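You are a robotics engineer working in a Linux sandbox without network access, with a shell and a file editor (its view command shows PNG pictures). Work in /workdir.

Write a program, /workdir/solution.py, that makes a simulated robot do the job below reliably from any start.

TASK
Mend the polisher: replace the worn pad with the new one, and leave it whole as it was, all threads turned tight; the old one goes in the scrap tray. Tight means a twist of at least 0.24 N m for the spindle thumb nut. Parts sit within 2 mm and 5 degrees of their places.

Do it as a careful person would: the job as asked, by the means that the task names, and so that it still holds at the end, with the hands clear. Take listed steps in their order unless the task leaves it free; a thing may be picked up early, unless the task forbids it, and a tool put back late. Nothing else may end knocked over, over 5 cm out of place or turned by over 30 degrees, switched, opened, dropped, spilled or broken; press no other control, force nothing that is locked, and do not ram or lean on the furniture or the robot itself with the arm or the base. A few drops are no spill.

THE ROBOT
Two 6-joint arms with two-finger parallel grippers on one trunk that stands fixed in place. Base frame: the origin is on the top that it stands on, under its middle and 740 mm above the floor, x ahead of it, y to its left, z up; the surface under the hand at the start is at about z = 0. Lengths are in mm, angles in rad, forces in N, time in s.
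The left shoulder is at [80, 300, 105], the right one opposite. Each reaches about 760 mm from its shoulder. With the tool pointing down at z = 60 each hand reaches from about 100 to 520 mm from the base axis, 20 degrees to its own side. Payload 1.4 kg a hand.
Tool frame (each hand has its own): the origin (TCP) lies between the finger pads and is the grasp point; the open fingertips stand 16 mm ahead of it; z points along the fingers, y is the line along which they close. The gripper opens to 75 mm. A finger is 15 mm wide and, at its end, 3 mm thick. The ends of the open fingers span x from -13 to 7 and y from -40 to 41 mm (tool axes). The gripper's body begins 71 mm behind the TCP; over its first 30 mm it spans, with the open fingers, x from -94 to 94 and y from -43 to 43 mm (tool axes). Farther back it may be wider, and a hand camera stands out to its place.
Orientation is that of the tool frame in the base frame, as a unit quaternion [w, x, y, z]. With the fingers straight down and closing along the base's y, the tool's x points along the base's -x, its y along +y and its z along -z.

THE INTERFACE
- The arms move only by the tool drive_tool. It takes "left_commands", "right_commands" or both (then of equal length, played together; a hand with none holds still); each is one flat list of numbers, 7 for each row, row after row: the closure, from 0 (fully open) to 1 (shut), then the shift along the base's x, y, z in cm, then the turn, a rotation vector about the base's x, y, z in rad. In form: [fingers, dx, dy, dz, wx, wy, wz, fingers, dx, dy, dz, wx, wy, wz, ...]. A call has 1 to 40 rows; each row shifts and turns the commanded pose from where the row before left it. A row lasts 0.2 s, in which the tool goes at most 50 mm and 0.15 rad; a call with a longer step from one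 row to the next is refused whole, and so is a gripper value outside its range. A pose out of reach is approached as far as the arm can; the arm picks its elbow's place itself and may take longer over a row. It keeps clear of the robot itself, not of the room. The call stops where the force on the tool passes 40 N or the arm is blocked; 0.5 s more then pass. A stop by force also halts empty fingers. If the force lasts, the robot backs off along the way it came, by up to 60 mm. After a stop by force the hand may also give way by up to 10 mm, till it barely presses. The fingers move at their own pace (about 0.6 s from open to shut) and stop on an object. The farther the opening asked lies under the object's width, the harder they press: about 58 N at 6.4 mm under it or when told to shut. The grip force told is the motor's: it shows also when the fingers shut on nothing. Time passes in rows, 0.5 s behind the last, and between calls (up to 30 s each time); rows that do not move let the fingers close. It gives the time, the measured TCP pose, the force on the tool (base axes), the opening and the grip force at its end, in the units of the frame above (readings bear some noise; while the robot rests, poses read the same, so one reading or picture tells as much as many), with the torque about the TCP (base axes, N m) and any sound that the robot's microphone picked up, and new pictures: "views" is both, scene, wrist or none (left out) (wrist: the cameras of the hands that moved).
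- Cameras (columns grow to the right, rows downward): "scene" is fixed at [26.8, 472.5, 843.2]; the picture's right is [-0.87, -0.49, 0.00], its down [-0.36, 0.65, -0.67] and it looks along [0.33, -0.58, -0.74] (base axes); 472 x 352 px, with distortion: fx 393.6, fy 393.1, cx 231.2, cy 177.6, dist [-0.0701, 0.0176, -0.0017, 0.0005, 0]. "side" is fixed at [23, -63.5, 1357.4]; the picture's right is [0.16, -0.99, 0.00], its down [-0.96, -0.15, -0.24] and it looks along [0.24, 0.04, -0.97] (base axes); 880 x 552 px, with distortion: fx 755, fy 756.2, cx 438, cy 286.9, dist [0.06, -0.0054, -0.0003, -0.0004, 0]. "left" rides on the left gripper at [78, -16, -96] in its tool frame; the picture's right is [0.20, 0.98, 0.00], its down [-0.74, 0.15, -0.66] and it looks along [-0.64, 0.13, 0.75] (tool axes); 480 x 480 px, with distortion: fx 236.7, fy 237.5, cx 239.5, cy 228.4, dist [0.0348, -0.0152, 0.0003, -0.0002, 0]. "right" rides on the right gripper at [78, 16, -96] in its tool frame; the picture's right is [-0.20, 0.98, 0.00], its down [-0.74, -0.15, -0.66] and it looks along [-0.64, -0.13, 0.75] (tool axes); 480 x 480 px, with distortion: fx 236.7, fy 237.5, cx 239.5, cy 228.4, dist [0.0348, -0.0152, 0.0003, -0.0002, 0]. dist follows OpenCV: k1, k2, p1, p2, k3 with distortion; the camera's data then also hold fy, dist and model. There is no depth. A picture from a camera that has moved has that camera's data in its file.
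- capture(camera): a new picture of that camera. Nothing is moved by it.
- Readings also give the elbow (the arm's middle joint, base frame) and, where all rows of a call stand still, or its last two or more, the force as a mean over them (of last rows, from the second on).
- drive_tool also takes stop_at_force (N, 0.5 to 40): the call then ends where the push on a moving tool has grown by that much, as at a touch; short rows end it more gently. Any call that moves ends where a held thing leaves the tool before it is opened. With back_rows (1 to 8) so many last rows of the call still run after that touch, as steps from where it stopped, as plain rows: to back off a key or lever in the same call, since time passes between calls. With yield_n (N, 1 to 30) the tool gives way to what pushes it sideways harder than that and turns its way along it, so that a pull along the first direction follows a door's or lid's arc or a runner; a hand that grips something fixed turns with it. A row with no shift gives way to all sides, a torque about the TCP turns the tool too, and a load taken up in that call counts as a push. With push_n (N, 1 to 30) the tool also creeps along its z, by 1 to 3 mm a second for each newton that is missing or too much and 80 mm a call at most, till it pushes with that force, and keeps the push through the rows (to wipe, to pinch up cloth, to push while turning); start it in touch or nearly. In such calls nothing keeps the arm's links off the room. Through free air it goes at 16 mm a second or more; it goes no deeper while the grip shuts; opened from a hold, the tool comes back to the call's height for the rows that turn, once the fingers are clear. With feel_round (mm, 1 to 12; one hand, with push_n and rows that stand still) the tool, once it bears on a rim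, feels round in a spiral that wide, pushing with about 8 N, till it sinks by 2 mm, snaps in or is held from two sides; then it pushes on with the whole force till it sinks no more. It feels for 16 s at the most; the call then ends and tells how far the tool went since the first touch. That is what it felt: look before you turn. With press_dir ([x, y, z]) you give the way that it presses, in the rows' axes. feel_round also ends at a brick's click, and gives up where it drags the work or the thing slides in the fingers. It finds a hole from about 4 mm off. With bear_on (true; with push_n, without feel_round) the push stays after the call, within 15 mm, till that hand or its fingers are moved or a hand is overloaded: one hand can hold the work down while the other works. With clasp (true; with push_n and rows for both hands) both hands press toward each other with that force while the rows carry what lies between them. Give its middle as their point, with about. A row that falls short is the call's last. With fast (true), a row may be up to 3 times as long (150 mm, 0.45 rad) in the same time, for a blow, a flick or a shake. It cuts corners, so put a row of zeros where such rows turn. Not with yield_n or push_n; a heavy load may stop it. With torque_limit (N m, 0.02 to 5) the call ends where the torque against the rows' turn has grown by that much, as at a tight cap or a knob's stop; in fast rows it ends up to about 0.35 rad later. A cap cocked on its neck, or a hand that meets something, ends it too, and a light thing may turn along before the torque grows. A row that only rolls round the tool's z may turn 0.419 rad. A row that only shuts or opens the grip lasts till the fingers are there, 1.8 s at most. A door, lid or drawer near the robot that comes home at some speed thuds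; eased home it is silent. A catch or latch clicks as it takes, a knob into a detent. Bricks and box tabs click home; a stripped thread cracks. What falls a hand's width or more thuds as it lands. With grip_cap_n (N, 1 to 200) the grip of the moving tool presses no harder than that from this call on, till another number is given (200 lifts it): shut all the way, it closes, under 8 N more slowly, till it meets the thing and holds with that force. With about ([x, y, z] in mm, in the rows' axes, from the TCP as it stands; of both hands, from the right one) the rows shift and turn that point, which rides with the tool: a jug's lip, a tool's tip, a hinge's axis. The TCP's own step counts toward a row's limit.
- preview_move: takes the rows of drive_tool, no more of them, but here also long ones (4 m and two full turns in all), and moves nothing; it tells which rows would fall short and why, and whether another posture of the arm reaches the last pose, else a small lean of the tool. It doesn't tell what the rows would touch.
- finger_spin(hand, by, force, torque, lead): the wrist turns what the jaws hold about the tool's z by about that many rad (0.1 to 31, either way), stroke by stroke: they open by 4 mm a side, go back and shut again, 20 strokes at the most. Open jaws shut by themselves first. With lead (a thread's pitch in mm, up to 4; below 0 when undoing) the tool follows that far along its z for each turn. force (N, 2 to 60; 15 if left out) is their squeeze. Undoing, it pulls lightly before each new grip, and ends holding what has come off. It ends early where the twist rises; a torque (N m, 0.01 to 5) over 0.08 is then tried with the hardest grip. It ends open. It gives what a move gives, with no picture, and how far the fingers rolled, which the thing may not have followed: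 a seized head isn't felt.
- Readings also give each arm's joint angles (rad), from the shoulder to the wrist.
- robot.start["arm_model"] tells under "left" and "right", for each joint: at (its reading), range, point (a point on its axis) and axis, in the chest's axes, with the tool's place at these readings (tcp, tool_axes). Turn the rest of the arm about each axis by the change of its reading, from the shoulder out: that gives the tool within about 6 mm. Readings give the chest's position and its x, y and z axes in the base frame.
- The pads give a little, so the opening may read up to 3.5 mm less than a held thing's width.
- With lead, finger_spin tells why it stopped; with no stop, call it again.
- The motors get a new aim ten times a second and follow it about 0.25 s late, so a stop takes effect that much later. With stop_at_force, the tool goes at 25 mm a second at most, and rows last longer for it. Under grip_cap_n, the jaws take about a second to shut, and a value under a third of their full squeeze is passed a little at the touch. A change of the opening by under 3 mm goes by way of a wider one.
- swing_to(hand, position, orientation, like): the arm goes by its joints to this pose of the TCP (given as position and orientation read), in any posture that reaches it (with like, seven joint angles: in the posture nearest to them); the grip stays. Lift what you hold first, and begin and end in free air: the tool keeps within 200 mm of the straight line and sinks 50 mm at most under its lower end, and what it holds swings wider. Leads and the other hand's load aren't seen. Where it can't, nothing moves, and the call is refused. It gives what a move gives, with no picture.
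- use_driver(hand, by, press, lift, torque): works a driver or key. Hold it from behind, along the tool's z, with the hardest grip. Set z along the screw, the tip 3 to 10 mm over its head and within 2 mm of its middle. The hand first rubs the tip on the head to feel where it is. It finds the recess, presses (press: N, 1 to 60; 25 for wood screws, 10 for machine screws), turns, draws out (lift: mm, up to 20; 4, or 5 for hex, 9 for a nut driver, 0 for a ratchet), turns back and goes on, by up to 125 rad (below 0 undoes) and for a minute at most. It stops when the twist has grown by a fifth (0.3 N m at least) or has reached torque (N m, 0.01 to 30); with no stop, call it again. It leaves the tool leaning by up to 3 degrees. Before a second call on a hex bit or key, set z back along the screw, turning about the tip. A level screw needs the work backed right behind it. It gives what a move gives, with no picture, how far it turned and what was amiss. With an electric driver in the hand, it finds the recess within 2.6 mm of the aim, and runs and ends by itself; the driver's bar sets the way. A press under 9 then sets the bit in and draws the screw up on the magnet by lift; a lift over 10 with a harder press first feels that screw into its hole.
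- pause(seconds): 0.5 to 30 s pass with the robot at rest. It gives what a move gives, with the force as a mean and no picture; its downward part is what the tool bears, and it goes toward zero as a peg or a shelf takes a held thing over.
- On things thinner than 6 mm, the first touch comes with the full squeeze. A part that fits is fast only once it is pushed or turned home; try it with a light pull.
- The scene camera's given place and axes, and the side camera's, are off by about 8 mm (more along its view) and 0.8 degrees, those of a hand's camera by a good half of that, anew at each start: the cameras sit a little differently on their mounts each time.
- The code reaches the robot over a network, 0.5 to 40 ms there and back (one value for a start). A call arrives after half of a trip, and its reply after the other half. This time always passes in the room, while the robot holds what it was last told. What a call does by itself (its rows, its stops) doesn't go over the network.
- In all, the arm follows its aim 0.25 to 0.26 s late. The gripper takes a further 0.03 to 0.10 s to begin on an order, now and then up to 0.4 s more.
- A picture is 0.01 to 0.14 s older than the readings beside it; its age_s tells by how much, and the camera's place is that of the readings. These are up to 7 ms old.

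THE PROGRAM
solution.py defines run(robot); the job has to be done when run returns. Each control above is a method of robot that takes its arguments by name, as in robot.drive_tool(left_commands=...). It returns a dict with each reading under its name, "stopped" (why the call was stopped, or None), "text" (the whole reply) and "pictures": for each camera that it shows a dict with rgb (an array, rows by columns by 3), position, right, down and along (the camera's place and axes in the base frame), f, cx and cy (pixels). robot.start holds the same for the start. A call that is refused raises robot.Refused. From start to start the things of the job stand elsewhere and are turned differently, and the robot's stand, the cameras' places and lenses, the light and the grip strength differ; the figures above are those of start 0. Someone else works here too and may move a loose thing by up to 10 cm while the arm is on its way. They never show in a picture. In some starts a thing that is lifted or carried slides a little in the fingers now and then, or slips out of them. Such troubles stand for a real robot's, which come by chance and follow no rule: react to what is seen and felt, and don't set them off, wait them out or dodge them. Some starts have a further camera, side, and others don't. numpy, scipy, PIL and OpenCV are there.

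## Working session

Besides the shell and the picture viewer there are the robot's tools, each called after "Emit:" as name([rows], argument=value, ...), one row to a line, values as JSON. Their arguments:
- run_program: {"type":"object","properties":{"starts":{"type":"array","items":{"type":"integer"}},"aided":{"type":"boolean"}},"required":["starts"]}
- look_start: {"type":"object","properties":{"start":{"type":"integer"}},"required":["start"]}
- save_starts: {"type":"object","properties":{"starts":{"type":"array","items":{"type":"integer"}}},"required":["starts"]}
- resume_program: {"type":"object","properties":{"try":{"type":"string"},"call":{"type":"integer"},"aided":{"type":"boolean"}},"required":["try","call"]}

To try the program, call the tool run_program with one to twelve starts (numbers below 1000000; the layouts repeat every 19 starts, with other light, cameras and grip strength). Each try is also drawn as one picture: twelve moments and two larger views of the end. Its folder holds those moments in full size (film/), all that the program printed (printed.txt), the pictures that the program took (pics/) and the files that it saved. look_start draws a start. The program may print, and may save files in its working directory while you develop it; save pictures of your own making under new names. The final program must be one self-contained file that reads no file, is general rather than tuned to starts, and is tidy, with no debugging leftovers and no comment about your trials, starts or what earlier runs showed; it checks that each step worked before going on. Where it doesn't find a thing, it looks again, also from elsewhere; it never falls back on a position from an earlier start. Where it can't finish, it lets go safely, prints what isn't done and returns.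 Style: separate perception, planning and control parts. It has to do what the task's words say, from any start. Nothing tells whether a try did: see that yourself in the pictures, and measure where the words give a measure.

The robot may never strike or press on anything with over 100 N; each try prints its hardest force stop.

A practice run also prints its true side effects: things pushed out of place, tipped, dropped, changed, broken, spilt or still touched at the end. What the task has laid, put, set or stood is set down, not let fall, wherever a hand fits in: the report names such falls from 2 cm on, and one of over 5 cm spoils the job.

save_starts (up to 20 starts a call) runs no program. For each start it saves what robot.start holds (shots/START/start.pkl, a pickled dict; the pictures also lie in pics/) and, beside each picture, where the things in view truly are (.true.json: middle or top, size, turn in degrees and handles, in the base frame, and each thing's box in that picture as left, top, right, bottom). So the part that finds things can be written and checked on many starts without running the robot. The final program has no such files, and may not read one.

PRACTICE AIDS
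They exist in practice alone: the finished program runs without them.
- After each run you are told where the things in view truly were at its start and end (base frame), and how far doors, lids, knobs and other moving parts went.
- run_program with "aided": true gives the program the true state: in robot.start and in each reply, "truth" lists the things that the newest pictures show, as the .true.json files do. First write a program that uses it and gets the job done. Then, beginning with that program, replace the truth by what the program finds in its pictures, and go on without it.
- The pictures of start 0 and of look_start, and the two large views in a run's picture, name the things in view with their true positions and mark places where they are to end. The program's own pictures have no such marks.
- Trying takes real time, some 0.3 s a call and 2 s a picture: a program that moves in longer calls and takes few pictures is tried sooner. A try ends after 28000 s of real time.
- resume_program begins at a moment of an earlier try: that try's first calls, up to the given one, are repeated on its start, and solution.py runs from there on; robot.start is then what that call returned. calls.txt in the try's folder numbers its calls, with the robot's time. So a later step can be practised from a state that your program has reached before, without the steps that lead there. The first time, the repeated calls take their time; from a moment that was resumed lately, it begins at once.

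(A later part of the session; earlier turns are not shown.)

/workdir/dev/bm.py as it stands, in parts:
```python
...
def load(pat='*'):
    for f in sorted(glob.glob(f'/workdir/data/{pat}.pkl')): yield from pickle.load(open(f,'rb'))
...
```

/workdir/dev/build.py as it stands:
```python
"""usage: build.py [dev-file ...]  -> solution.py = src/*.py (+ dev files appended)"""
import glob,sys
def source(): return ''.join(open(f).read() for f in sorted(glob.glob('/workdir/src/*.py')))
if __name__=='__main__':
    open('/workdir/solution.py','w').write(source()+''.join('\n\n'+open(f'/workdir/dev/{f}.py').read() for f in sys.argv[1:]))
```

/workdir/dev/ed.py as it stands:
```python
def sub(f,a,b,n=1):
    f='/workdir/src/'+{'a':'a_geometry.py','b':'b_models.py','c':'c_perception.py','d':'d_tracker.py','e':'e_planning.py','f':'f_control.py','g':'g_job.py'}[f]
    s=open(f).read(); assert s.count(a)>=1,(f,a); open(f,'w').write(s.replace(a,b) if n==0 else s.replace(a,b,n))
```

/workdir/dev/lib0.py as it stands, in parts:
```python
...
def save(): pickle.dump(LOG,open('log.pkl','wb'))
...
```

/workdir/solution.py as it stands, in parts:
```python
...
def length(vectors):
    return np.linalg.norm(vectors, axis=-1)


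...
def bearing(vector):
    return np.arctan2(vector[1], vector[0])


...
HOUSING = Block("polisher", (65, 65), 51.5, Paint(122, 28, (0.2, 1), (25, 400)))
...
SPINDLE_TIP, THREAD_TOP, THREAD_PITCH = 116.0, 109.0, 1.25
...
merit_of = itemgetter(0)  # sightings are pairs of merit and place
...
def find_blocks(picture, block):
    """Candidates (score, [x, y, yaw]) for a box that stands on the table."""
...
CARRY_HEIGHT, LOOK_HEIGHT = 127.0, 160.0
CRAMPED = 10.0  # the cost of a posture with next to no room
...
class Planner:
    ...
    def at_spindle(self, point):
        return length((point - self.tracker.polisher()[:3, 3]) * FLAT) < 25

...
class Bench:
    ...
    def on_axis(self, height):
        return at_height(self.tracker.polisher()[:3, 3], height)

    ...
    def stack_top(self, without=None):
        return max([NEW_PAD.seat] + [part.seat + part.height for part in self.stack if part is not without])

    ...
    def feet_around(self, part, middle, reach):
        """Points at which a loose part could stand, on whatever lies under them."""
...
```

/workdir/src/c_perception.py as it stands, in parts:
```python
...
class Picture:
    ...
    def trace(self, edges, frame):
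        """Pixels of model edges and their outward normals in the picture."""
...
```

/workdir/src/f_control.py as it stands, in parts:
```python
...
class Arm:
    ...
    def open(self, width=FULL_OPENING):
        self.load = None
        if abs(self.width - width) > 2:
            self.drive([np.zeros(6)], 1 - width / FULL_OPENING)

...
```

```bash
cd /workdir; ls runs | tr '\n' ' ' | cut -c1-3000; echo; cat > /tmp/rs.py <<'E'
import glob,re,numpy as np
out=[]
for f in sorted(glob.glob('/workdir/runs/01[2-7]_*/trace.txt')):
    prev={}
    for l in open(f):
        m=re.match(r'\s+#(\d+) t=\S+ (\w) n=(\d+) c=(\S+) d=\[([^\]]*)\] w=(\S+) p=\[([^\]]*)\].* W=(\S+)',l)
        if not m: continue
        d=np.array(m[5].split(),float); p=np.array(m[7].split(','),float); h=m[2]
        if h in prev and float(m[4])==1 and d[2]>15 and float(m[8])>20:
            out.append((d[2]-(p[2]-prev[h][2]),f.split('/')[-2],m[1],d[2],m[8],p))
        prev[h]=p
out.sort(key=lambda o:-o[0])
print(len(out),np.percentile([o[0] for o in out],[50,90,99]))
from collections import Counter
c=Counter()
for o in out:
    c[o[1]]+=1
    if o[0]>7 and c[o[1]]<3: print(round(o[0],1),*o[1:])
E
python /tmp/rs.py | head -50
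```

```text
002_start1 003_start1 004_start1 005_start17 005_start3 005_start6 005_start9 006_start1 007_start1 007_start10 007_start4 008_start1 009_start1 010_start0 010_start1 010_start10 010_start11 010_start4 011_start0 011_start1 011_start10 011_start11 011_start4 012_start1 012_start12 012_start13 012_start14 012_start2 012_start3 012_start4 012_start5 012_start6 012_start7 012_start8 012_start9 013_start21 013_start23 013_start26 013_start29 013_start30 013_start31 013_start33 013_start34 013_start35 013_start36 013_start37 013_start38 014_start101 014_start102 014_start103 014_start104 014_start105 014_start106 014_start107 014_start108 014_start109 014_start110 014_start111 015_start0 015_start1 015_start10 015_start11 015_start2 015_start3 015_start4 015_start5 015_start6 015_start7 015_start8 015_start9 016_start0 016_start1 016_start10 016_start11 016_start2 016_start3 016_start4 016_start5 016_start6 016_start7 016_start8 016_start9 017_start0 017_start11 017_start12 017_start13 017_start14 017_start15 017_start16 017_start17 017_start18 017_start4 017_start5 017_start6 

506 [ 0.95  7.6  12.67]
33.4 017_start6 206 40.3 50.5 [245.6 -17.5 134.2]
30.1 017_start6 208 31.9 50.5 [246.  -17.1 135.7]
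19.6 015_start7 282 122.9 36.6 [291.5  20.2 125. ]
14.5 012_start8 150 19.9 35.0 [191.4  41.   27.6]
14.4 012_start8 70 15.1 31.2 [166.6 -90.5 134.9]
12.7 014_start103 161 15.2 34.0 [189.2  38.1  25.2]
11.9 012_start4 203 18.5 34.2 [186.7 -18.4  25.9]
11.9 012_start3 162 19.4 34.9 [117.6 123.2  27.3]
11.9 012_start6 181 17.9 31.0 [125.2   8.3  28.2]
11.6 016_start7 184 127.8 34.4 [276.5 -70.8 143.2]
10.6 015_start7 318 126.5 34.8 [219.1 -67.9 144.6]
10.6 012_start2 230 18.6 30.2 [194.4  43.3  31.6]
10.4 016_start7 161 129.0 34.0 [272.6 -55.6 146. ]
10.3 012_start13 177 18.6 34.3 [227.4 175.3  24.7]
10.3 012_start5 220 18.1 30.8 [152.7  15.4  28. ]
9.9 012_start12 149 16.3 35.0 [327.6  31.2  23.5]
9.7 016_start11 210 126.3 34.6 [103.5 142.3 132.8]
9.6 012_start4 229 19.0 31.0 [ 186.2 -104.8   28.1]
9.6 016_start8 337 38.0 34.8 [169.  -87.4 142.9]
9.3 012_start14 173 17.5 35.0 [201.3 119.6  26.5]
9.1 015_start4 330 125.1 34.1 [ 127.7 -117.1  140. ]
9.0 012_start14 160 18.0 34.2 [200.3 121.3  27.4]
8.8 012_start2 211 17.8 34.7 [163.7 -31.3  32.4]
8.8 015_start3 196 128.5 34.0 [123.3 125.1 139.8]
8.7 013_start29 154 16.1 34.8 [189.3  26.3  26.4]
8.7 015_start2 258 129.1 34.2 [207.9   0.5 140. ]
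8.6 013_start35 267 15.3 30.2 [267.1  27.2  26.4]
8.6 015_start10 302 126.7 30.4 [457.2 243.2 136.9]
8.5 013_start30 190 15.6 34.7 [ 35.6 128.5  30.2]
8.0 012_start5 198 16.9 34.3 [ 190.9 -144.7   27.2]
8.0 017_start0 274 130.9 30.1 [218.2 -60.1 144.5]
7.9 013_start26 167 15.3 34.2 [247.2 -17.5  27.4]
7.9 014_start103 200 15.1 30.7 [132.2  40.7  31. ]
7.9 012_start9 198 17.2 30.6 [ 172.4 -156.4   26.3]
7.9 013_start36 158 15.2 34.6 [135.8  79.8  28.2]
7.8 015_start2 301 128.9 34.6 [218.2  24.6 139.4]
7.7 012_start13 201 18.2 30.8 [190.2  98.8  27.9]
7.7 015_start4 233 127.1 34.9 [214.8 -89.7 136.9]
7.6 014_start111 249 15.1 30.9 [261.7  24.9  27.3]
7.6 016_start10 205 128.9 35.0 [432.  301.8 138.3]
7.4 014_start107 187 16.6 30.7 [ 179.4 -180.6   25.8]
7.4 014_start101 194 15.1 30.2 [107.9  53.5  31.6]
7.3 013_start31 156 15.1 34.8 [328.4  30.3  25. ]
7.2 013_start37 175 15.1 33.9 [234.4 123.2  24.9]
7.2 014_start105 175 15.2 30.4 [374.9 236.9  24.5]
7.1 012_start7 193 17.5 31.1 [ 193.7 -121.8   27.4]
7.1 012_start9 172 17.0 35.0 [232.4 137.1  26.7]
7.1 016_start10 174 128.4 34.6 [371.6 204.5 136.8]
7.0 015_start10 151 128.8 34.3 [215.2  36.4 141.5]
```

```bash
cd /workdir; grep -n "#19[5-9] \|#20[0-9] \|#21[0-2] " -A2 runs/017_start6/trace.txt | cut -c1-190 | head -70; grep -n "#28[0-3] " -A1 runs/015_start7/trace.txt | cut -c1-190
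```

```text
360:      #195 t=349.0 r n=6 c=1.00 d=[ 1.2  2.2 -3.1] w=0.00 p=[248.1, -16.6, 146.2] F=[-0.3, 0.0, 9.3] Mz=0.0 W=50.8 
361-   settle [257.  -27.9 143. ] -> None miss [ 1.3  2.6 -2.7  0.2 -0.2  0.2]
362:      #196 capture {'camera': 'right'} [('w pad', [254.0, -25.0, 131.0], 30), ('lange', [244.0, 69.0, 5.0], 0), ('b nut', [108.0, -73.0, 7.0], 0), ('n pad', [349.0, 164.0, 17.0], 0)]
363-   observe  right  -> True share 1.00 moved [ 0.3 -0.3  0.5 -0.  -0.1  0.1] pol [256.1 -30.5]
364-   check_load  -> None moved [ 0.  -0.1 -0.2  0.  -0.3  0. ] foot-axis [ -1.   -3.1 123.4]
365:      #197 t=350.9 r n=6 c=1.00 d=[ 0.9  3.1 -3.4] w=0.00 p=[247.6, -16.5, 145.6] F=[-0.5, -0.9, 9.1] Mz=-0.01 W=50.8 
366:      #198 t=352.7 r n=6 c=1.00 d=[ 1.4  3.  -2.8] w=-0.00 p=[247.2, -16.4, 145.1] F=[-2.2, -2.1, 11.6] Mz=0.01 W=50.8 
367:      #199 t=354.4 r n=6 c=1.00 d=[ 1.8  2.9 -2.3] w=-0.00 p=[247.6, -17.1, 144.8] F=[-4.5, -5.6, 10.3] Mz=-0.06 W=50.8 
368-   settle [257.  -27.8 142.8] -> None miss [ 1.5  3.6 -2.   0.2 -0.4 -0.1]
369:      #200 capture {'camera': 'right'} [('w pad', [254.0, -26.0, 130.0], 29), ('lange', [244.0, 69.0, 5.0], 0), ('b nut', [108.0, -73.0, 7.0], 0), ('n pad', [349.0, 164.0, 17.0], 0)]
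370-   observe  right  -> True share 1.00 moved [-0.  -0.3  0.5 -0.  -0.  -0. ] pol [256.1 -30.5]
371-   check_load  -> None moved [-0.5 -0.2  1.3 -0.1 -0.   0. ] foot-axis [ -1.2  -3.6 121.2]
372:      #201 t=356.4 r n=6 c=1.00 d=[ 1.   3.5 -1.2] w=-0.00 p=[246.7, -16.6, 144.4] F=[-0.2, -1.1, 15.0] Mz=-0.03 W=50.8 
373:      #202 t=358.2 r n=6 c=1.00 d=[ 1.9  3.  -0.8] w=0.00 p=[246.6, -16.8, 144.2] F=[-2.6, -3.2, 12.9] Mz=0.01 W=50.8 
374:      #203 t=359.9 r n=6 c=1.00 d=[ 2.   3.1 -0.5] w=-0.00 p=[246.5, -16.7, 143.9] F=[-2.8, -5.3, 11.9] Mz=0.0 W=50.8 
375-   settle [256.4 -28.3 144. ] -> None miss [ 2.1  3.  -0.4  1.  -0.5 -0. ]
376:      #204 t=361.8 r n=4 c=1.00 d=[  0.    0.  -12.4] w=-0.00 p=[245.6, -17.4, 134.8] F=[-2.0, -3.1, 15.8] Mz=0.01 W=50.5 
377-   press_down 12.43 -> 3.19 low 111.2
378:      #205 t=364.3 r n=10 c=1.00 d=[  0.    0.  -47.2] w=-0.00 p=[244.1, -18.7, 127.3] F=[-3.8, -4.6, 36.5] Mz=0.0 W=50.5 
379-   press_down 47.19 -> 42.35 low 103.1
380:      #206 t=366.6 r n=9 c=1.00 d=[-0.  -0.  40.3] w=-0.00 p=[245.6, -17.5, 134.2] F=[-4.3, -6.3, 16.5] Mz=-0.02 W=50.5 
381-   press_down -40.35 -> 9.06 low 110.2
382:      #207 t=367.8 r n=3 c=1.00 d=[ 0.  0. -6.] w=-0.00 p=[245.7, -17.4, 133.9] F=[-2.3, -2.8, 21.8] Mz=0.05 W=50.5 
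383-   press_down 6 -> 14.74 low 109.8
384-!! put_on_spindle Mishap('the new pad sticks on the spindle')
--
386:      #208 t=368.9 r n=3 c=1.00 d=[-0.  -0.  31.9] w=0.00 p=[246.0, -17.1, 135.7] F=[-3.6, -6.2, 5.5] Mz=-0.02 W=50.5 
387:      #209 t=370.3 r n=2 c=1.00 d=[-0. -0. 15.] w=0.00 p=[246.2, -16.3, 136.3] F=[-4.9, -7.9, -5.1] Mz=0.05 W=50.5 
388:      #210 t=372.1 r n=6 c=1.00 d=[-141.   102.9   14.9] w=0.47 p=[121.7, 110.5, 154.6] F=[-0.5, 1.0, -0.2] Mz=0.02 W=50.5  nut 7.0/82.0
389-== set_down right new pad [120.  75.   0.] 1.41
390:      #211 capture {'camera': 'right'} [('w pad', [133.0, 105.0, 134.0], 36), ('lange', [236.0, 107.0, 5.0], 0), ('b nut', [108.0, -73.0, 7.0], 0), ('n pad', [349.0, 164.0, 17.0], 0)]
391-   observe  right  -> False share 0.00 moved [0. 0. 0. 0. 0. 0.] pol [256.1 -30.5]
392-   check_load  -> None moved [ 0.1 -0.  -2.  -0.2 -0.6  0. ] foot-axis [-119.3  131.5  131.2]
393:      #212 t=375.6 r n=10 c=1.00 d=[ -16.4  -23.1 -124.5] w=-0.01 p=[103.7, 92.2, 40.3] F=[0.8, 5.6, 7.4] Mz=0.02 W=50.5 
394-!! settle Blocked('something is in the way of the right hand')
395-== recover 
505:      #280 t=446.5 r n=3 c=0.23 d=[0.  0.1 6.4] w=0.00 p=[294.9, 26.6, 21.0] F=[-2.0, -2.5, 5.9] Mz=-0.05 W=58.1 
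506-   press_down -6.43 -> 2.32 low 7.1
507:      #281 t=452.1 r n=1 c=1.00 d=[0. 0. 0.] w=0.00 p=[296.9, 29.0, 21.7] F=[-1.4, -1.5, 5.9] Mz=-0.08 W=37.0 
508-   shut_on clamp flange -> True low 7.8
509:      #282 t=453.8 r n=5 c=1.00 d=[  0.9   1.2 122.9] w=-0.00 p=[291.5, 20.2, 125.0] F=[-2.7, -3.8, -2.6] Mz=0.03 W=36.6 
510:      #283 t=456.6 r n=11 c=1.00 d=[  -3.2 -176.8   16.9] w=-1.18 p=[289.7, -150.1, 144.7] F=[0.8, 1.0, 0.0] Mz=0.03 W=41.4  heard: thud nut 7.0/-59.0
511-      #284 capture {'camera': 'scene'} [('w pad', [284.0, -147.0, 81.0], 0), ('lange', [242.0, -36.0, 5.0], 180), ('b nut', [144.0, -142.0, 7.0], 0), ('n pad', [343.0, -14.0, 17.0], 0)]
```

```bash
cd /workdir; cat > /tmp/e1.py <<'E'
import sys; sys.path.insert(0,'/workdir/dev')
from ed import sub
sub('f','''        """Go straight up till the fingertips and the load clear everything on the table. A load that sticks is let go."""''',
'''        """Go straight up till fingertips and load clear everything. A load that sticks on the spindle is let go."""''')
sub('f','''            if self.load and self.lowest < CARRY_HEIGHT - 13:''','''            if self.load and self.lowest < SPINDLE_TIP - 2 and self.planner.at_spindle(self.foot):''')
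sub('a','''        angles[:, 0] += self.axes[0, 2] * (bearing((frames[:, :3, 3] - self.base).T) - bearing(self.points[3] - self.base))
''','''        swivel = bearing((frames[:, :3, 3] - self.base).T) - bearing(self.points[3] - self.base)
        angles[:, 0] += self.axes[0, 2] * swivel
''')
sub('c','''    found = [min([box for box in find_blocks(picture, block) if box[0] > 0.25], key=lambda box: box[1][0], default=(0, None))
             for picture in pictures]
''','''    boxes = ([box for box in find_blocks(picture, block) if merit_of(box) > 0.25] for picture in pictures)
    found = [min(seen, key=lambda box: box[1][0]) for seen in boxes if seen]
''')
sub('c','''    """The nut is far darker than what it lies on; the flange has a dark bore and a faint outline, and is bluer than the table."""''',
'''    """The nut is far darker than what it lies on. The flange is a little bluer than the table, with a dark bore."""''')
sub('d','''            self.covariance[slots, slots] += self.PASSING[np.arange(12) % 6] ** 2 * np.repeat([0.3 * travel, 1 - kept ** 2], 6)
''','''            self.covariance[slots, slots] += np.outer([0.3 * travel, 1 - kept ** 2], self.PASSING ** 2).ravel()
''')
sub('d','''            for _, seen in sorted(find_blocks(picture, HOUSING), key=lambda found: length((found[1] - self.state[:3])[:2])):
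                apart = seen - self.state[:3]
''','''            gaps = [seen - self.state[:3] for _, seen in find_blocks(picture, HOUSING)]
            for apart in sorted(gaps, key=lambda gap: length(gap[:2])):
''')
sub('e','''                           + 0.15 * np.abs(angles[able, 0, 5]) + CRAMPED * ((gap < 5) | (slack < 0.05)) + np.where(gap < 1, np.inf, 0))
''','''                           + 0.15 * np.abs(angles[able, 0, 5]) + CRAMPED * ((gap < 5) | (slack < 0.05))
                           + np.where(gap < 1, np.inf, 0))
''')
sub('g','''        return np.vstack([self.feet_around(part, middle, reach), self.on_axis(self.stack_top()) + beside[length(beside) > 8]])
''','''        beside = self.on_axis(self.stack_top()) + beside[length(beside) > 8]
        return np.vstack([self.feet_around(part, middle, reach), beside])
''')
sub('g','''        """Run the nut down till it meets the flange, and tighten it. A nut that binds above its seat is taken off again."""''',
'''        """Run the nut down to the flange and tighten it. A nut that binds above its seat is taken off again."""''')
E
python /tmp/e1.py; awk 'length>120{print FILENAME": "FNR": "length}' src/*.py; python dev/build.py; python -c "import solution"; python -m pyflakes solution.py 2>&1 | head; cp -r src /tmp/src_018
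```

```text
src/c_perception.py: 97: 121
src/c_perception.py: 142: 121
src/c_perception.py: 361: 121
src/e_planning.py: 246: 121
python3.13: No module named pyflakes
```

Emit:
run_program(starts=[201,202,203,204,205,206,207,208,209,210,211,212])

```text
start 201: the program ran to its end; ended at 537 s after 335 calls; force stops 0; side effects: none; picture: runs/018_start201/film.png
truly, at the start (base frame, mm): spindle polisher middle [182.0, 105.0, 58.0], turned -79.0 degrees; new pad middle [185.0, -45.0, 21.0], turned -79.0 degrees; clamp flange middle [182.0, 105.0, 97.0], turned -79.0 degrees; spindle thumb nut middle [182.0, 105.0, 109.0], turned -79.0 degrees; worn pad middle [182.0, 105.0, 81.0], turned -79.0 degrees; scrap top [265.0, 260.0, 4.0], turned -90.0 degrees; scrap tray middle [265.0, 260.0, 15.0], turned -90.0 degrees; wiring chart middle [441.0, -420.0, 303.0], turned -90.0 degrees; blue plug middle [180.0, -320.0, 7.0], turned 90.0 degrees; yellow plug middle [180.0, -255.0, 7.0], turned 90.0 degrees; red plug middle [180.0, -190.0, 7.0], turned 90.0 degrees; polisher leaflet middle [447.0, 59.0, 303.0], turned -90.0 degrees
truly, at the end (base frame, mm): spindle polisher middle [182.0, 105.0, 58.0], turned -79.0 degrees; new pad middle [182.0, 105.0, 80.0], turned -80.0 degrees; clamp flange middle [182.0, 105.0, 97.0], turned 42.0 degrees; spindle thumb nut middle [182.0, 105.0, 109.0], turned -148.0 degrees; worn pad middle [240.0, 265.0, 17.0], turned -24.0 degrees; scrap top [265.0, 260.0, 4.0], turned -90.0 degrees; blue plug middle [180.0, -320.0, 7.0], turned 90.0 degrees; yellow plug middle [180.0, -255.0, 7.0], turned 90.0 degrees; scrap tray middle [265.0, 260.0, 15.0], turned -90.0 degrees; red plug middle [180.0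, -190.0, 7.0], turned 90.0 degrees; wiring chart middle [441.0, -420.0, 303.0], turned -90.0 degrees; pad board middle [185.0, -45.0, 4.0], turned -79.0 degrees; polisher leaflet middle [447.0, 59.0, 303.0], turned -90.0 degrees
Trying again: something is in the way of the right hand.
The polisher is mended.

start 202: the program ran to its end; ended at 507 s after 305 calls; force stops 0; side effects: none; picture: runs/018_start202/film.png
truly, at the start (base frame, mm): spindle polisher middle [195.0, -29.0, 58.0], turned -72.0 degrees; new pad middle [321.0, -137.0, 21.0], turned -72.0 degrees; clamp flange middle [195.0, -29.0, 97.0], turned -72.0 degrees; spindle thumb nut middle [195.0, -29.0, 109.0], turned -72.0 degrees; worn pad middle [195.0, -29.0, 81.0], turned -72.0 degrees; scrap top [471.0, -35.0, 4.0], turned -8.0 degrees; red plug middle [380.0, -340.0, 7.0], turned 90.0 degrees; yellow plug middle [380.0, -405.0, 7.0], turned 90.0 degrees; blue plug middle [380.0, -470.0, 7.0], turned 90.0 degrees; pad board middle [321.0, -137.0, 4.0], turned -72.0 degrees; scrap tray middle [471.0, -35.0, 15.0], turned -8.0 degrees; polisher leaflet middle [644.0, -81.0, 303.0], turned -91.0 degrees; wiring chart middle [641.0, -570.0, 303.0], turned -90.0 degrees
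truly, at the end (base frame, mm): spindle polisher middle [195.0, -29.0, 58.0], turned -72.0 degrees; new pad middle [196.0, -29.0, 80.0], turned -39.0 degrees; clamp flange middle [195.0, -29.0, 97.0], turned -79.0 degrees; spindle thumb nut middle [195.0, -29.0, 109.0], turned -86.0 degrees; worn pad middle [464.0, -25.0, 17.0], turned -136.0 degrees; scrap top [472.0, -35.0, 4.0], turned -7.0 degrees; red plug middle [380.0, -340.0, 7.0], turned 90.0 degrees; yellow plug middle [380.0, -405.0, 7.0], turned 90.0 degrees; pad board middle [321.0, -137.0, 4.0], turned -72.0 degrees; blue plug middle [380.0, -470.0, 7.0], turned 90.0 degrees; scrap tray middle [472.0, -35.0, 15.0], turned -7.0 degrees
Trying again: the clamp flange slipped out of the fingers.
The polisher is mended.

start 203: the program ran to its end; ended at 567 s after 345 calls; force stops 0; side effects: none; picture: runs/018_start203/film.png
truly, at the start (base frame, mm): spindle polisher middle [319.0, 43.0, 58.0], turned -118.0 degrees; new pad middle [229.0, -77.0, 21.0], turned -118.0 degrees; clamp flange middle [319.0, 43.0, 97.0], turned -118.0 degrees; spindle thumb nut middle [319.0, 43.0, 109.0], turned -118.0 degrees; worn pad middle [319.0, 43.0, 81.0], turned -118.0 degrees; scrap top [365.0, 210.0, 4.0], turned -90.0 degrees; yellow plug middle [280.0, -305.0, 7.0], turned 90.0 degrees; red plug middle [280.0, -240.0, 7.0], turned 90.0 degrees; blue plug middle [280.0, -370.0, 7.0], turned 90.0 degrees; scrap tray middle [365.0, 210.0, 15.0], turned -90.0 degrees; pad board middle [229.0, -77.0, 4.0], turned -118.0 degrees; wiring chart middle [541.0, -470.0, 303.0], turned -90.0 degrees; polisher leaflet middle [549.0, 3.0, 303.0], turned -91.0 degrees
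truly, at the end (base frame, mm): spindle polisher middle [319.0, 43.0, 58.0], turned -118.0 degrees; new pad middle [320.0, 42.0, 80.0], turned -99.0 degrees; clamp flange middle [320.0, 42.0, 97.0], turned -121.0 degrees; spindle thumb nut middle [319.0, 43.0, 109.0], turned -144.0 degrees; worn pad middle [352.0, 210.0, 17.0], turned -78.0 degrees; scrap top [365.0, 210.0, 4.0], turned -90.0 degrees; yellow plug middle [280.0, -305.0, 7.0], turned 90.0 degrees; blue plug middle [280.0, -370.0, 7.0], turned 90.0 degrees; red plug middle [280.0, -240.0, 7.0], turned 90.0 degrees; scrap tray middle [365.0, 210.0, 15.0], turned -90.0 degrees; pad board middle [229.0, -77.0, 4.0], turned -118.0 degrees; wiring chart middle [541.0, -470.0, 303.0], turned -90.0 degrees
The polisher is mended.

start 204: the program ran to its end; ended at 474 s after 275 calls; force stops 0; side effects: none; picture: runs/018_start204/film.png
truly, at the start (base frame, mm): spindle polisher middle [177.0, -16.0, 58.0], turned -116.0 degrees; new pad middle [216.0, -189.0, 21.0], turned -98.0 degrees; clamp flange middle [177.0, -16.0, 97.0], turned -116.0 degrees; spindle thumb nut middle [177.0, -16.0, 109.0], turned -116.0 degrees; worn pad middle [177.0, -16.0, 81.0], turned -116.0 degrees; scrap top [315.0, 160.0, 4.0], turned -90.0 degrees; red plug middle [230.0, -290.0, 7.0], turned 90.0 degrees; pad board middle [216.0, -189.0, 4.0], turned -98.0 degrees; yellow plug middle [230.0, -355.0, 7.0], turned 90.0 degrees; scrap tray middle [315.0, 160.0, 15.0], turned -90.0 degrees; blue plug middle [230.0, -420.0, 7.0], turned 90.0 degrees; polisher leaflet middle [500.0, -44.0, 303.0], turned -90.0 degrees; wiring chart middle [491.0, -520.0, 303.0], turned -90.0 degrees
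truly, at the end (base frame, mm): spindle polisher middle [177.0, -16.0, 58.0], turned -116.0 degrees; new pad middle [178.0, -17.0, 80.0], turned -133.0 degrees; clamp flange middle [177.0, -16.0, 97.0], turned -105.0 degrees; spindle thumb nut middle [177.0, -16.0, 109.0], turned -111.0 degrees; worn pad middle [295.0, 162.0, 17.0], turned -56.0 degrees; scrap top [316.0, 160.0, 4.0], turned -90.0 degrees; red plug middle [230.0, -290.0, 7.0], turned 90.0 degrees; yellow plug middle [230.0, -355.0, 7.0], turned 90.0 degrees; blue plug middle [230.0, -420.0, 7.0], turned 90.0 degrees; pad board middle [216.0, -189.0, 4.0], turned -98.0 degrees; scrap tray middle [316.0, 160.0, 15.0], turned -90.0 degrees; wiring chart middle [491.0, -520.0, 303.0], turned -90.0 degrees; polisher leaflet middle [500.0, -44.0, 303.0], turned -90.0 degrees
The polisher is mended.

start 205: the program ran to its end; ended at 495 s after 299 calls; force stops 0; side effects: none; picture: runs/018_start205/film.png
truly, at the start (base frame, mm): spindle polisher middle [239.0, -37.0, 58.0], turned -88.0 degrees; new pad middle [219.0, -186.0, 21.0], turned -88.0 degrees; clamp flange middle [239.0, -37.0, 97.0], turned -88.0 degrees; spindle thumb nut middle [239.0, -37.0, 109.0], turned -88.0 degrees; worn pad middle [239.0, -37.0, 81.0], turned -88.0 degrees; scrap top [315.0, 110.0, 4.0], turned -90.0 degrees; pad board middle [219.0, -186.0, 4.0], turned -88.0 degrees; red plug middle [230.0, -340.0, 7.0], turned 90.0 degrees; yellow plug middle [230.0, -405.0, 7.0], turned 90.0 degrees; scrap tray middle [315.0, 110.0, 15.0], turned -90.0 degrees; blue plug middle [230.0, -470.0, 7.0], turned 90.0 degrees; polisher leaflet middle [495.0, -94.0, 303.0], turned -88.0 degrees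; wiring chart middle [491.0, -570.0, 303.0], turned -90.0 degrees
truly, at the end (base frame, mm): spindle polisher middle [239.0, -37.0, 58.0], turned -88.0 degrees; new pad middle [239.0, -37.0, 80.0], turned -93.0 degrees; clamp flange middle [239.0, -37.0, 97.0], turned -83.0 degrees; spindle thumb nut middle [239.0, -37.0, 109.0], turned -174.0 degrees; worn pad middle [303.0, 111.0, 17.0], turned -29.0 degrees; scrap top [315.0, 110.0, 4.0], turned -90.0 degrees; red plug middle [230.0, -340.0, 7.0], turned 90.0 degrees; yellow plug middle [230.0, -405.0, 7.0], turned 90.0 degrees; pad board middle [219.0, -186.0, 4.0], turned -88.0 degrees; blue plug middle [230.0, -470.0, 7.0], turned 90.0 degrees; scrap tray middle [315.0, 110.0, 15.0], turned -90.0 degrees; polisher leaflet middle [495.0, -94.0, 303.0], turned -88.0 degrees; wiring chart middle [491.0, -570.0, 303.0], turned -90.0 degrees
The polisher is mended.

start 206: the program ran to its end; ended at 640 s after 390 calls; force stops 0; side effects: none; picture: runs/018_start206/film.png
truly, at the start (base frame, mm): spindle polisher middle [399.0, -16.0, 58.0], turned -115.0 degrees; new pad middle [314.0, -140.0, 21.0], turned -115.0 degrees; clamp flange middle [399.0, -16.0, 97.0], turned -115.0 degrees; spindle thumb nut middle [399.0, -16.0, 109.0], turned -115.0 degrees; worn pad middle [399.0, -16.0, 81.0], turned -115.0 degrees; scrap top [415.0, 160.0, 4.0], turned -90.0 degrees; red plug middle [330.0, -290.0, 7.0], turned 90.0 degrees; yellow plug middle [330.0, -355.0, 7.0], turned 90.0 degrees; scrap tray middle [415.0, 160.0, 15.0], turned -90.0 degrees; blue plug middle [330.0, -420.0, 7.0], turned 90.0 degrees; pad board middle [314.0, -140.0, 4.0], turned -115.0 degrees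; wiring chart middle [594.0, -522.0, 303.0], turned -91.0 degrees; polisher leaflet middle [598.0, -63.0, 303.0], turned -90.0 degrees
truly, at the end (base frame, mm): spindle polisher middle [399.0, -16.0, 58.0], turned -115.0 degrees; new pad middle [399.0, -16.0, 80.0], turned -64.0 degrees; clamp flange middle [399.0, -16.0, 97.0], turned -115.0 degrees; spindle thumb nut middle [399.0, -16.0, 109.0], turned 146.0 degrees; worn pad middle [404.0, 165.0, 17.0], turned -104.0 degrees; scrap top [415.0, 160.0, 4.0], turned -90.0 degrees; red plug middle [330.0, -290.0, 7.0], turned 90.0 degrees; yellow plug middle [330.0, -355.0, 7.0], turned 90.0 degrees; blue plug middle [330.0, -420.0, 7.0], turned 90.0 degrees; pad board middle [314.0, -140.0, 4.0], turned -115.0 degrees; scrap tray middle [415.0, 160.0, 15.0], turned -90.0 degrees; wiring chart middle [594.0, -522.0, 303.0], turned -91.0 degrees; polisher leaflet middle [598.0, -63.0, 303.0], turned -90.0 degrees
The polisher is mended.

start 207: the program ran to its end; ended at 480 s after 284 calls; force stops 0; side effects: none; picture: runs/018_start207/film.png
truly, at the start (base frame, mm): spindle polisher middle [254.0, 3.0, 58.0], turned -113.0 degrees; new pad middle [245.0, -184.0, 21.0], turned -111.0 degrees; clamp flange middle [254.0, 3.0, 97.0], turned -113.0 degrees; spindle thumb nut middle [254.0, 3.0, 109.0], turned -113.0 degrees; worn pad middle [254.0, 3.0, 81.0], turned -113.0 degrees; scrap top [415.0, 160.0, 4.0], turned -90.0 degrees; red plug middle [330.0, -290.0, 7.0], turned 90.0 degrees; yellow plug middle [330.0, -355.0, 7.0], turned 90.0 degrees; scrap tray middle [415.0, 160.0, 15.0], turned -90.0 degrees; blue plug middle [330.0, -420.0, 7.0], turned 90.0 degrees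; pad board middle [245.0, -184.0, 4.0], turned -111.0 degrees; wiring chart middle [591.0, -520.0, 303.0], turned -90.0 degrees; polisher leaflet middle [602.0, -58.0, 303.0], turned -90.0 degrees
truly, at the end (base frame, mm): spindle polisher middle [254.0, 3.0, 58.0], turned -113.0 degrees; new pad middle [254.0, 3.0, 80.0], turned -86.0 degrees; clamp flange middle [254.0, 4.0, 97.0], turned -108.0 degrees; spindle thumb nut middle [254.0, 3.0, 109.0], turned -113.0 degrees; worn pad middle [405.0, 162.0, 17.0], turned -54.0 degrees; scrap top [415.0, 159.0, 4.0], turned -90.0 degrees; red plug middle [330.0, -290.0, 7.0], turned 90.0 degrees; yellow plug middle [330.0, -355.0, 7.0], turned 90.0 degrees; blue plug middle [330.0, -420.0, 7.0], turned 90.0 degrees; pad board middle [245.0, -184.0, 4.0], turned -111.0 degrees; scrap tray middle [415.0, 159.0, 15.0], turned -90.0 degrees; wiring chart middle [591.0, -520.0, 303.0], turned -90.0 degrees
The polisher is mended.

start 208: the program ran to its end; ended at 519 s after 311 calls; force stops 0; side effects: none; picture: runs/018_start208/film.png
truly, at the start (base frame, mm): spindle polisher middle [150.0, 2.0, 58.0], turned -92.0 degrees; new pad middle [236.0, -170.0, 21.0], turned -81.0 degrees; clamp flange middle [150.0, 2.0, 97.0], turned -92.0 degrees; spindle thumb nut middle [150.0, 2.0, 109.0], turned -92.0 degrees; worn pad middle [150.0, 2.0, 81.0], turned -92.0 degrees; scrap top [328.0, 14.0, 4.0], turned -165.0 degrees; red plug middle [230.0, -290.0, 7.0], turned 90.0 degrees; pad board middle [236.0, -170.0, 4.0], turned -81.0 degrees; yellow plug middle [230.0, -355.0, 7.0], turned 90.0 degrees; blue plug middle [230.0, -420.0, 7.0], turned 90.0 degrees; polisher leaflet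 middle [492.0, -72.0, 303.0], turned -91.0 degrees; scrap tray middle [328.0, 14.0, 15.0], turned -165.0 degrees; wiring chart middle [491.0, -520.0, 303.0], turned -90.0 degrees
truly, at the end (base frame, mm): spindle polisher middle [150.0, 2.0, 58.0], turned -92.0 degrees; new pad middle [151.0, 2.0, 80.0], turned -88.0 degrees; clamp flange middle [150.0, 3.0, 97.0], turned -90.0 degrees; spindle thumb nut middle [150.0, 2.0, 109.0], turned -99.0 degrees; worn pad middle [321.0, 14.0, 17.0], turned -111.0 degrees; scrap top [328.0, 14.0, 4.0], turned -165.0 degrees; red plug middle [230.0, -290.0, 7.0], turned 90.0 degrees; yellow plug middle [230.0, -355.0, 7.0], turned 90.0 degrees; blue plug middle [230.0, -420.0, 7.0], turned 90.0 degrees; pad board middle [236.0, -170.0, 4.0], turned -81.0 degrees; wiring chart middle [491.0, -520.0, 303.0], turned -90.0 degrees; scrap tray middle [328.0, 14.0, 15.0], turned -165.0 degrees; polisher leaflet middle [492.0, -72.0, 303.0], turned -91.0 degrees
The polisher is mended.

start 209: the program ran to its end; ended at 484 s after 282 calls; force stops 0; side effects: none; picture: runs/018_start209/film.png
truly, at the start (base frame, mm): spindle polisher middle [217.0, 41.0, 58.0], turned -70.0 degrees; new pad middle [335.0, -90.0, 21.0], turned -70.0 degrees; clamp flange middle [217.0, 41.0, 97.0], turned -70.0 degrees; spindle thumb nut middle [217.0, 41.0, 109.0], turned -70.0 degrees; worn pad middle [217.0, 41.0, 81.0], turned -70.0 degrees; scrap top [475.0, 79.0, 4.0], turned 65.0 degrees; yellow plug middle [380.0, -305.0, 7.0], turned 90.0 degrees; red plug middle [380.0, -240.0, 7.0], turned 90.0 degrees; blue plug middle [380.0, -370.0, 7.0], turned 90.0 degrees; pad board middle [335.0, -90.0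, 4.0], turned -70.0 degrees; scrap tray middle [475.0, 79.0, 15.0], turned 65.0 degrees; wiring chart middle [641.0, -470.0, 303.0], turned -90.0 degrees; polisher leaflet middle [641.0, 33.0, 303.0], turned -90.0 degrees
truly, at the end (base frame, mm): spindle polisher middle [217.0, 41.0, 58.0], turned -70.0 degrees; new pad middle [217.0, 41.0, 80.0], turned -42.0 degrees; clamp flange middle [217.0, 41.0, 97.0], turned -70.0 degrees; spindle thumb nut middle [217.0, 41.0, 109.0], turned 176.0 degrees; worn pad middle [456.0, 100.0, 17.0], turned -4.0 degrees; scrap top [473.0, 84.0, 4.0], turned 64.0 degrees; yellow plug middle [380.0, -305.0, 7.0], turned 90.0 degrees; blue plug middle [380.0, -370.0, 7.0], turned 90.0 degrees; red plug middle [380.0, -240.0, 7.0], turned 90.0 degrees; pad board middle [335.0, -90.0, 4.0], turned -70.0 degrees; scrap tray middle [473.0, 84.0, 15.0], turned 64.0 degrees; wiring chart middle [641.0, -470.0, 303.0], turned -90.0 degrees
The polisher is mended.

start 210: the program ran to its end; ended at 477 s after 285 calls; force stops 0; side effects: none; picture: runs/018_start210/film.png
truly, at the start (base frame, mm): spindle polisher middle [171.0, 17.0, 58.0], turned -91.0 degrees; new pad middle [143.0, -131.0, 21.0], turned -91.0 degrees; clamp flange middle [171.0, 17.0, 97.0], turned -91.0 degrees; spindle thumb nut middle [171.0, 17.0, 109.0], turned -91.0 degrees; worn pad middle [171.0, 17.0, 81.0], turned -91.0 degrees; scrap top [315.0, 160.0, 4.0], turned -90.0 degrees; red plug middle [230.0, -290.0, 7.0], turned 90.0 degrees; yellow plug middle [230.0, -355.0, 7.0], turned 90.0 degrees; scrap tray middle [315.0, 160.0, 15.0], turned -90.0 degrees; blue plug middle [230.0, -420.0, 7.0], turned 90.0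 degrees; pad board middle [143.0, -131.0, 4.0], turned -91.0 degrees; polisher leaflet middle [497.0, -72.0, 303.0], turned -90.0 degrees; wiring chart middle [491.0, -520.0, 303.0], turned -90.0 degrees
truly, at the end (base frame, mm): spindle polisher middle [171.0, 17.0, 58.0], turned -91.0 degrees; new pad middle [171.0, 17.0, 80.0], turned -39.0 degrees; clamp flange middle [171.0, 17.0, 97.0], turned -91.0 degrees; spindle thumb nut middle [171.0, 17.0, 109.0], turned -107.0 degrees; worn pad middle [298.0, 160.0, 17.0], turned -18.0 degrees; scrap top [315.0, 160.0, 4.0], turned -90.0 degrees; yellow plug middle [230.0, -355.0, 7.0], turned 90.0 degrees; red plug middle [230.0, -290.0, 7.0], turned 90.0 degrees; blue plug middle [230.0, -420.0, 7.0], turned 90.0 degrees; scrap tray middle [315.0, 160.0, 15.0], turned -90.0 degrees; pad board middle [143.0, -131.0, 4.0], turned -91.0 degrees; wiring chart middle [491.0, -520.0, 303.0], turned -90.0 degrees; polisher leaflet middle [497.0, -72.0, 303.0], turned -90.0 degrees
The polisher is mended.

start 211: the program ran to its end; ended at 587 s after 359 calls; force stops 0; side effects: none; picture: runs/018_start211/film.png
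truly, at the start (base frame, mm): spindle polisher middle [310.0, -19.0, 58.0], turned -114.0 degrees; new pad middle [227.0, -144.0, 21.0], turned -114.0 degrees; clamp flange middle [310.0, -19.0, 97.0], turned -114.0 degrees; spindle thumb nut middle [310.0, -19.0, 109.0], turned -114.0 degrees; worn pad middle [310.0, -19.0, 81.0], turned -114.0 degrees; scrap top [315.0, 160.0, 4.0], turned -90.0 degrees; red plug middle [230.0, -290.0, 7.0], turned 90.0 degrees; scrap tray middle [315.0, 160.0, 15.0], turned -90.0 degrees; pad board middle [227.0, -144.0, 4.0], turned -114.0 degrees; yellow plug middle [230.0, -355.0, 7.0], turned 90.0 degrees; blue plug middle [230.0, -420.0, 7.0], turned 90.0 degrees; polisher leaflet middle [491.0, 31.0, 303.0], turned -90.0 degrees; wiring chart middle [491.0, -520.0, 303.0], turned -90.0 degrees
truly, at the end (base frame, mm): spindle polisher middle [310.0, -19.0, 58.0], turned -114.0 degrees; new pad middle [310.0, -20.0, 80.0], turned -50.0 degrees; clamp flange middle [310.0, -20.0, 97.0], turned -112.0 degrees; spindle thumb nut middle [310.0, -19.0, 109.0], turned -49.0 degrees; worn pad middle [301.0, 168.0, 17.0], turned -103.0 degrees; scrap top [316.0, 160.0, 4.0], turned -90.0 degrees; red plug middle [230.0, -290.0, 7.0], turned 90.0 degrees; yellow plug middle [230.0, -355.0, 7.0], turned 90.0 degrees; blue plug middle [230.0, -420.0, 7.0], turned 90.0 degrees; pad board middle [227.0, -144.0, 4.0], turned -114.0 degrees; scrap tray middle [316.0, 160.0, 15.0], turned -90.0 degrees; wiring chart middle [491.0, -520.0, 303.0], turned -90.0 degrees; polisher leaflet middle [491.0, 31.0, 303.0], turned -90.0 degrees
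The polisher is mended.

start 212: the program ran to its end; ended at 476 s after 283 calls; force stops 0; side effects: none; picture: runs/018_start212/film.png
truly, at the start (base frame, mm): spindle polisher middle [168.0, 0.0, 58.0], turned -98.0 degrees; new pad middle [238.0, -146.0, 21.0], turned -87.0 degrees; clamp flange middle [168.0, 0.0, 97.0], turned -98.0 degrees; spindle thumb nut middle [168.0, 0.0, 109.0], turned -98.0 degrees; worn pad middle [168.0, 0.0, 81.0], turned -98.0 degrees; scrap top [315.0, 160.0, 4.0], turned -90.0 degrees; red plug middle [230.0, -290.0, 7.0], turned 90.0 degrees; pad board middle [238.0, -146.0, 4.0], turned -87.0 degrees; yellow plug middle [230.0, -355.0, 7.0], turned 90.0 degrees; scrap tray middle [315.0, 160.0, 15.0], turned -90.0 degrees; blue plug middle [230.0, -420.0, 7.0], turned 90.0 degrees; polisher leaflet middle [493.0, -40.0, 303.0], turned -89.0 degrees; wiring chart middle [491.0, -520.0, 303.0], turned -90.0 degrees
truly, at the end (base frame, mm): spindle polisher middle [168.0, 0.0, 58.0], turned -98.0 degrees; new pad middle [168.0, 0.0, 80.0], turned -81.0 degrees; clamp flange middle [168.0, 0.0, 97.0], turned -135.0 degrees; spindle thumb nut middle [168.0, 0.0, 109.0], turned -112.0 degrees; worn pad middle [310.0, 156.0, 17.0], turned -33.0 degrees; scrap top [315.0, 160.0, 4.0], turned -90.0 degrees; yellow plug middle [230.0, -355.0, 7.0], turned 90.0 degrees; red plug middle [230.0, -290.0, 7.0], turned 90.0 degrees; blue plug middle [230.0, -420.0, 7.0], turned 90.0 degrees; scrap tray middle [315.0, 160.0, 15.0], turned -90.0 degrees; pad board middle [238.0, -146.0, 4.0], turned -87.0 degrees; wiring chart middle [491.0, -520.0, 303.0], turned -90.0 degrees; polisher leaflet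 middle [493.0, -40.0, 303.0], turned -89.0 degrees
The polisher is mended.
```

View /workdir/runs/018_start201/film.png

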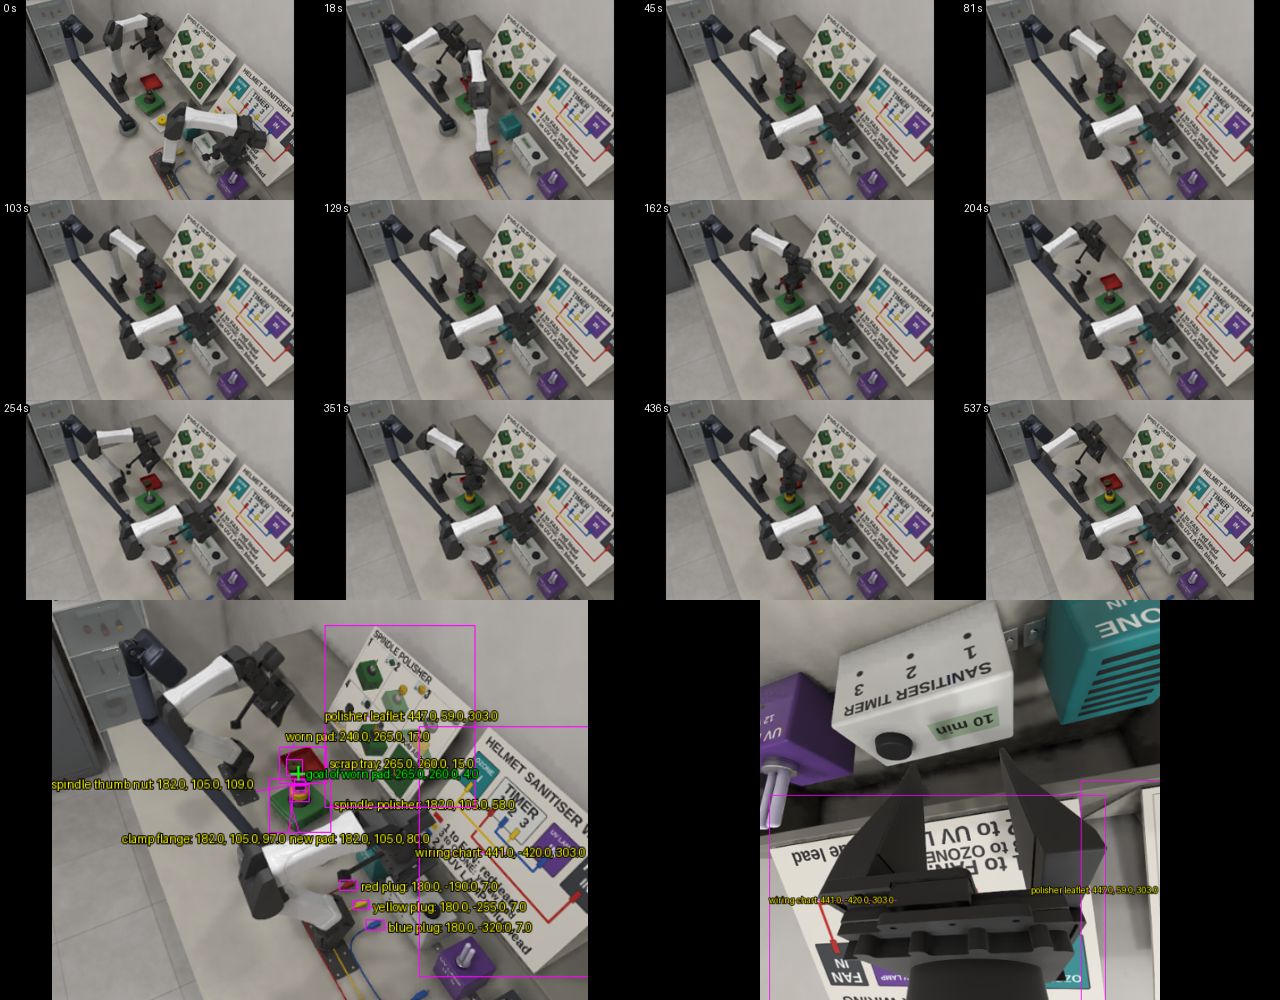

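```bash
cd /workdir; cp solution.py /workdir/dev/solution_018.py; ls runs/018_start201; ls runs/018_start201/pics | head -100 | tr '\n' ' '; head -c 1500 runs/018_start201/calls.txt
```

```text
calls.txt
film
film.png
pics
printed.txt
solution.py
000_left.json 000_left.png 000_right.json 000_right.png 000_scene.json 000_scene.png 000_side.json 000_side.png 003_right.json 003_right.png 007_left.json 007_left.png 008_side.json 008_side.png 009_scene.json 009_scene.png 012_left.json 012_left.png 015_left.json 015_left.png 019_right.json 019_right.png 021_right.json 021_right.png 027_left.json 027_left.png 139_left.json 139_left.png 147_left.json 147_left.png 152_right.json 152_right.png 161_right.json 161_right.png 169_right.json 169_right.png 173_left.json 173_left.png 181_left.json 181_left.png 188_left.json 188_left.png 192_right.json 192_right.png 194_right.json 194_right.png 200_right.json 200_right.png 203_right.json 203_right.png 206_right.json 206_right.png 216_right.json 216_right.png 219_right.json 219_right.png 226_left.json 226_left.png 228_left.json 228_left.png 237_left.json 237_left.png 241_left.json 241_left.png 247_left.json 247_left.png 251_left.json 251_left.png 253_left.json 253_left.png 260_left.json 260_left.png 264_left.json 264_left.png 271_left.json 271_left.png 273_left.json 273_left.png 380_left.json 380_left.png 1 0.8 s drive_tool
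2 2.5 s drive_tool
3 2.5 s capture
4 3.9 s drive_tool
5 5.6 s drive_tool
6 5.6 s capture
7 5.9 s capture
8 6.0 s capture
9 7.8 s drive_tool
10 10.3 s drive_tool
11 10.3 s capture
12 12.4 s drive_tool
13 12.4 s capture
14 14.5 s drive_tool
15 17.9 s drive_tool
16 18.0 s capture
17 19.9 s drive_tool
18 19.9 s capture
19 27.6 s drive_tool
20 28.5 s drive_tool
21 32.7 s drive_tool
22 32.7 s capture
23 34.3 s drive_tool
24 35.7 s drive_tool
25 38.2 s drive_tool
26 39.1 s drive_tool
27 41.5 s drive_tool
28 43.0 s drive_tool
29 44.9 s drive_tool
30 47.5 s drive_tool
31 48.4 s drive_tool
32 50.8 s drive_tool
33 52.3 s drive_tool
34 54.2 s drive_tool
35 56.7 s drive_tool
36 57.7 s drive_tool
37 60.0 s drive_tool
38 61.5 s drive_tool
39 63.4 s drive_tool
40 66.0 s drive_tool
41 67.0 s drive_tool
42 69.4 s drive_tool
43 70.9 s drive_tool
44 72.7 s drive_tool
45 75.2 s drive_tool
46 76.1 s drive_tool
47 78.5 s drive_tool
48 80.0 s drive_tool
49 81.5 s drive_tool
50 83.4 s drive_tool
51 85.9 s drive_tool
52 86.9 s drive_tool
53 89.2 s drive_tool
54 90.7 s drive_tool
55 92.2 s drive_tool
56 94.1 s drive_tool
57 96.7 s drive_tool
58 97.6 s drive_tool
59 100.0 s drive_tool
60 101.5 s drive_tool
61 103.3 s drive_tool
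62 105.8 s drive_tool
63 106.7 s drive_tool
64 109.0 s drive_tool
65 110.6 s drive_tool
66 112.3 s drive_tool
67 114.8 s drive_tool
68 115.8 s drive_tool
69 118.1 s drive_tool
70 119.6 s drive_tool
71 121.1 s drive_tool
72 123.2 s drive_tool
73 125.7 s drive_to
```

```bash
cd /workdir; python - <<'E'
from PIL import Image, ImageDraw
import json
names=['152_right','161_right','169_right','192_right','194_right','200_right','203_right','206_right','216_right','219_right','226_left','228_left']
W=400
m=Image.new('RGB',(4*W,3*W))
for i,n in enumerate(names):
    im=Image.open(f'runs/018_start201/pics/{n}.png').convert('RGB').resize((W,W)); ImageDraw.Draw(im).text((5,5),n,fill=(255,0,0)); m.paste(im,(i%4*W,i//4*W))
    print(n,json.load(open(f'runs/018_start201/pics/{n}.json'))['position'])
m.save('/tmp/m.png')
E
grep -n capture runs/018_start201/calls.txt | tr '\n' ';'
```

```text
152_right [133.3, 21.9, 225.7]
161_right [62.6, 26.4, 222.1]
169_right [58.8, 23.6, 221.9]
192_right [144.7, -125.0, 227.7]
194_right [134.9, -126.8, 139.5]
200_right [127.6, 19.9, 230.1]
203_right [129.0, 23.6, 221.4]
206_right [131.3, 22.7, 221.5]
216_right [132.2, 23.6, 222.1]
219_right [61.0, 24.3, 222.1]
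226_left [130.4, 227.9, 218.8]
228_left [132.7, 220.6, 105.1]
3:3 2.5 s capture;6:6 5.6 s capture;7:7 5.9 s capture;8:8 6.0 s capture;11:11 10.3 s capture;13:13 12.4 s capture;16:16 18.0 s capture;18:18 19.9 s capture;22:22 32.7 s capture;112:112 191.1 s capture;119:119 199.1 s capture;123:123 207.4 s capture;131:131 218.6 s capture;138:138 227.3 s capture;142:142 236.6 s capture;149:149 246.2 s capture;155:155 253.7 s capture;159:159 259.7 s capture;161:161 262.0 s capture;166:166 269.0 s capture;169:169 272.6 s capture;172:172 276.1 s capture;181:181 285.4 s capture;184:184 289.9 s capture;190:190 303.9 s capture;192:192 306.5 s capture;200:200 318.2 s capture;204:204 322.9 s capture;210:210 328.7 s capture;213:213 332.7 s capture;215:215 335.1 s capture;222:222 344.9 s capture;226:226 349.6 s capture;232:232 355.1 s capture;234:234 358.4 s capture;334:334 535.2 s capture;
```

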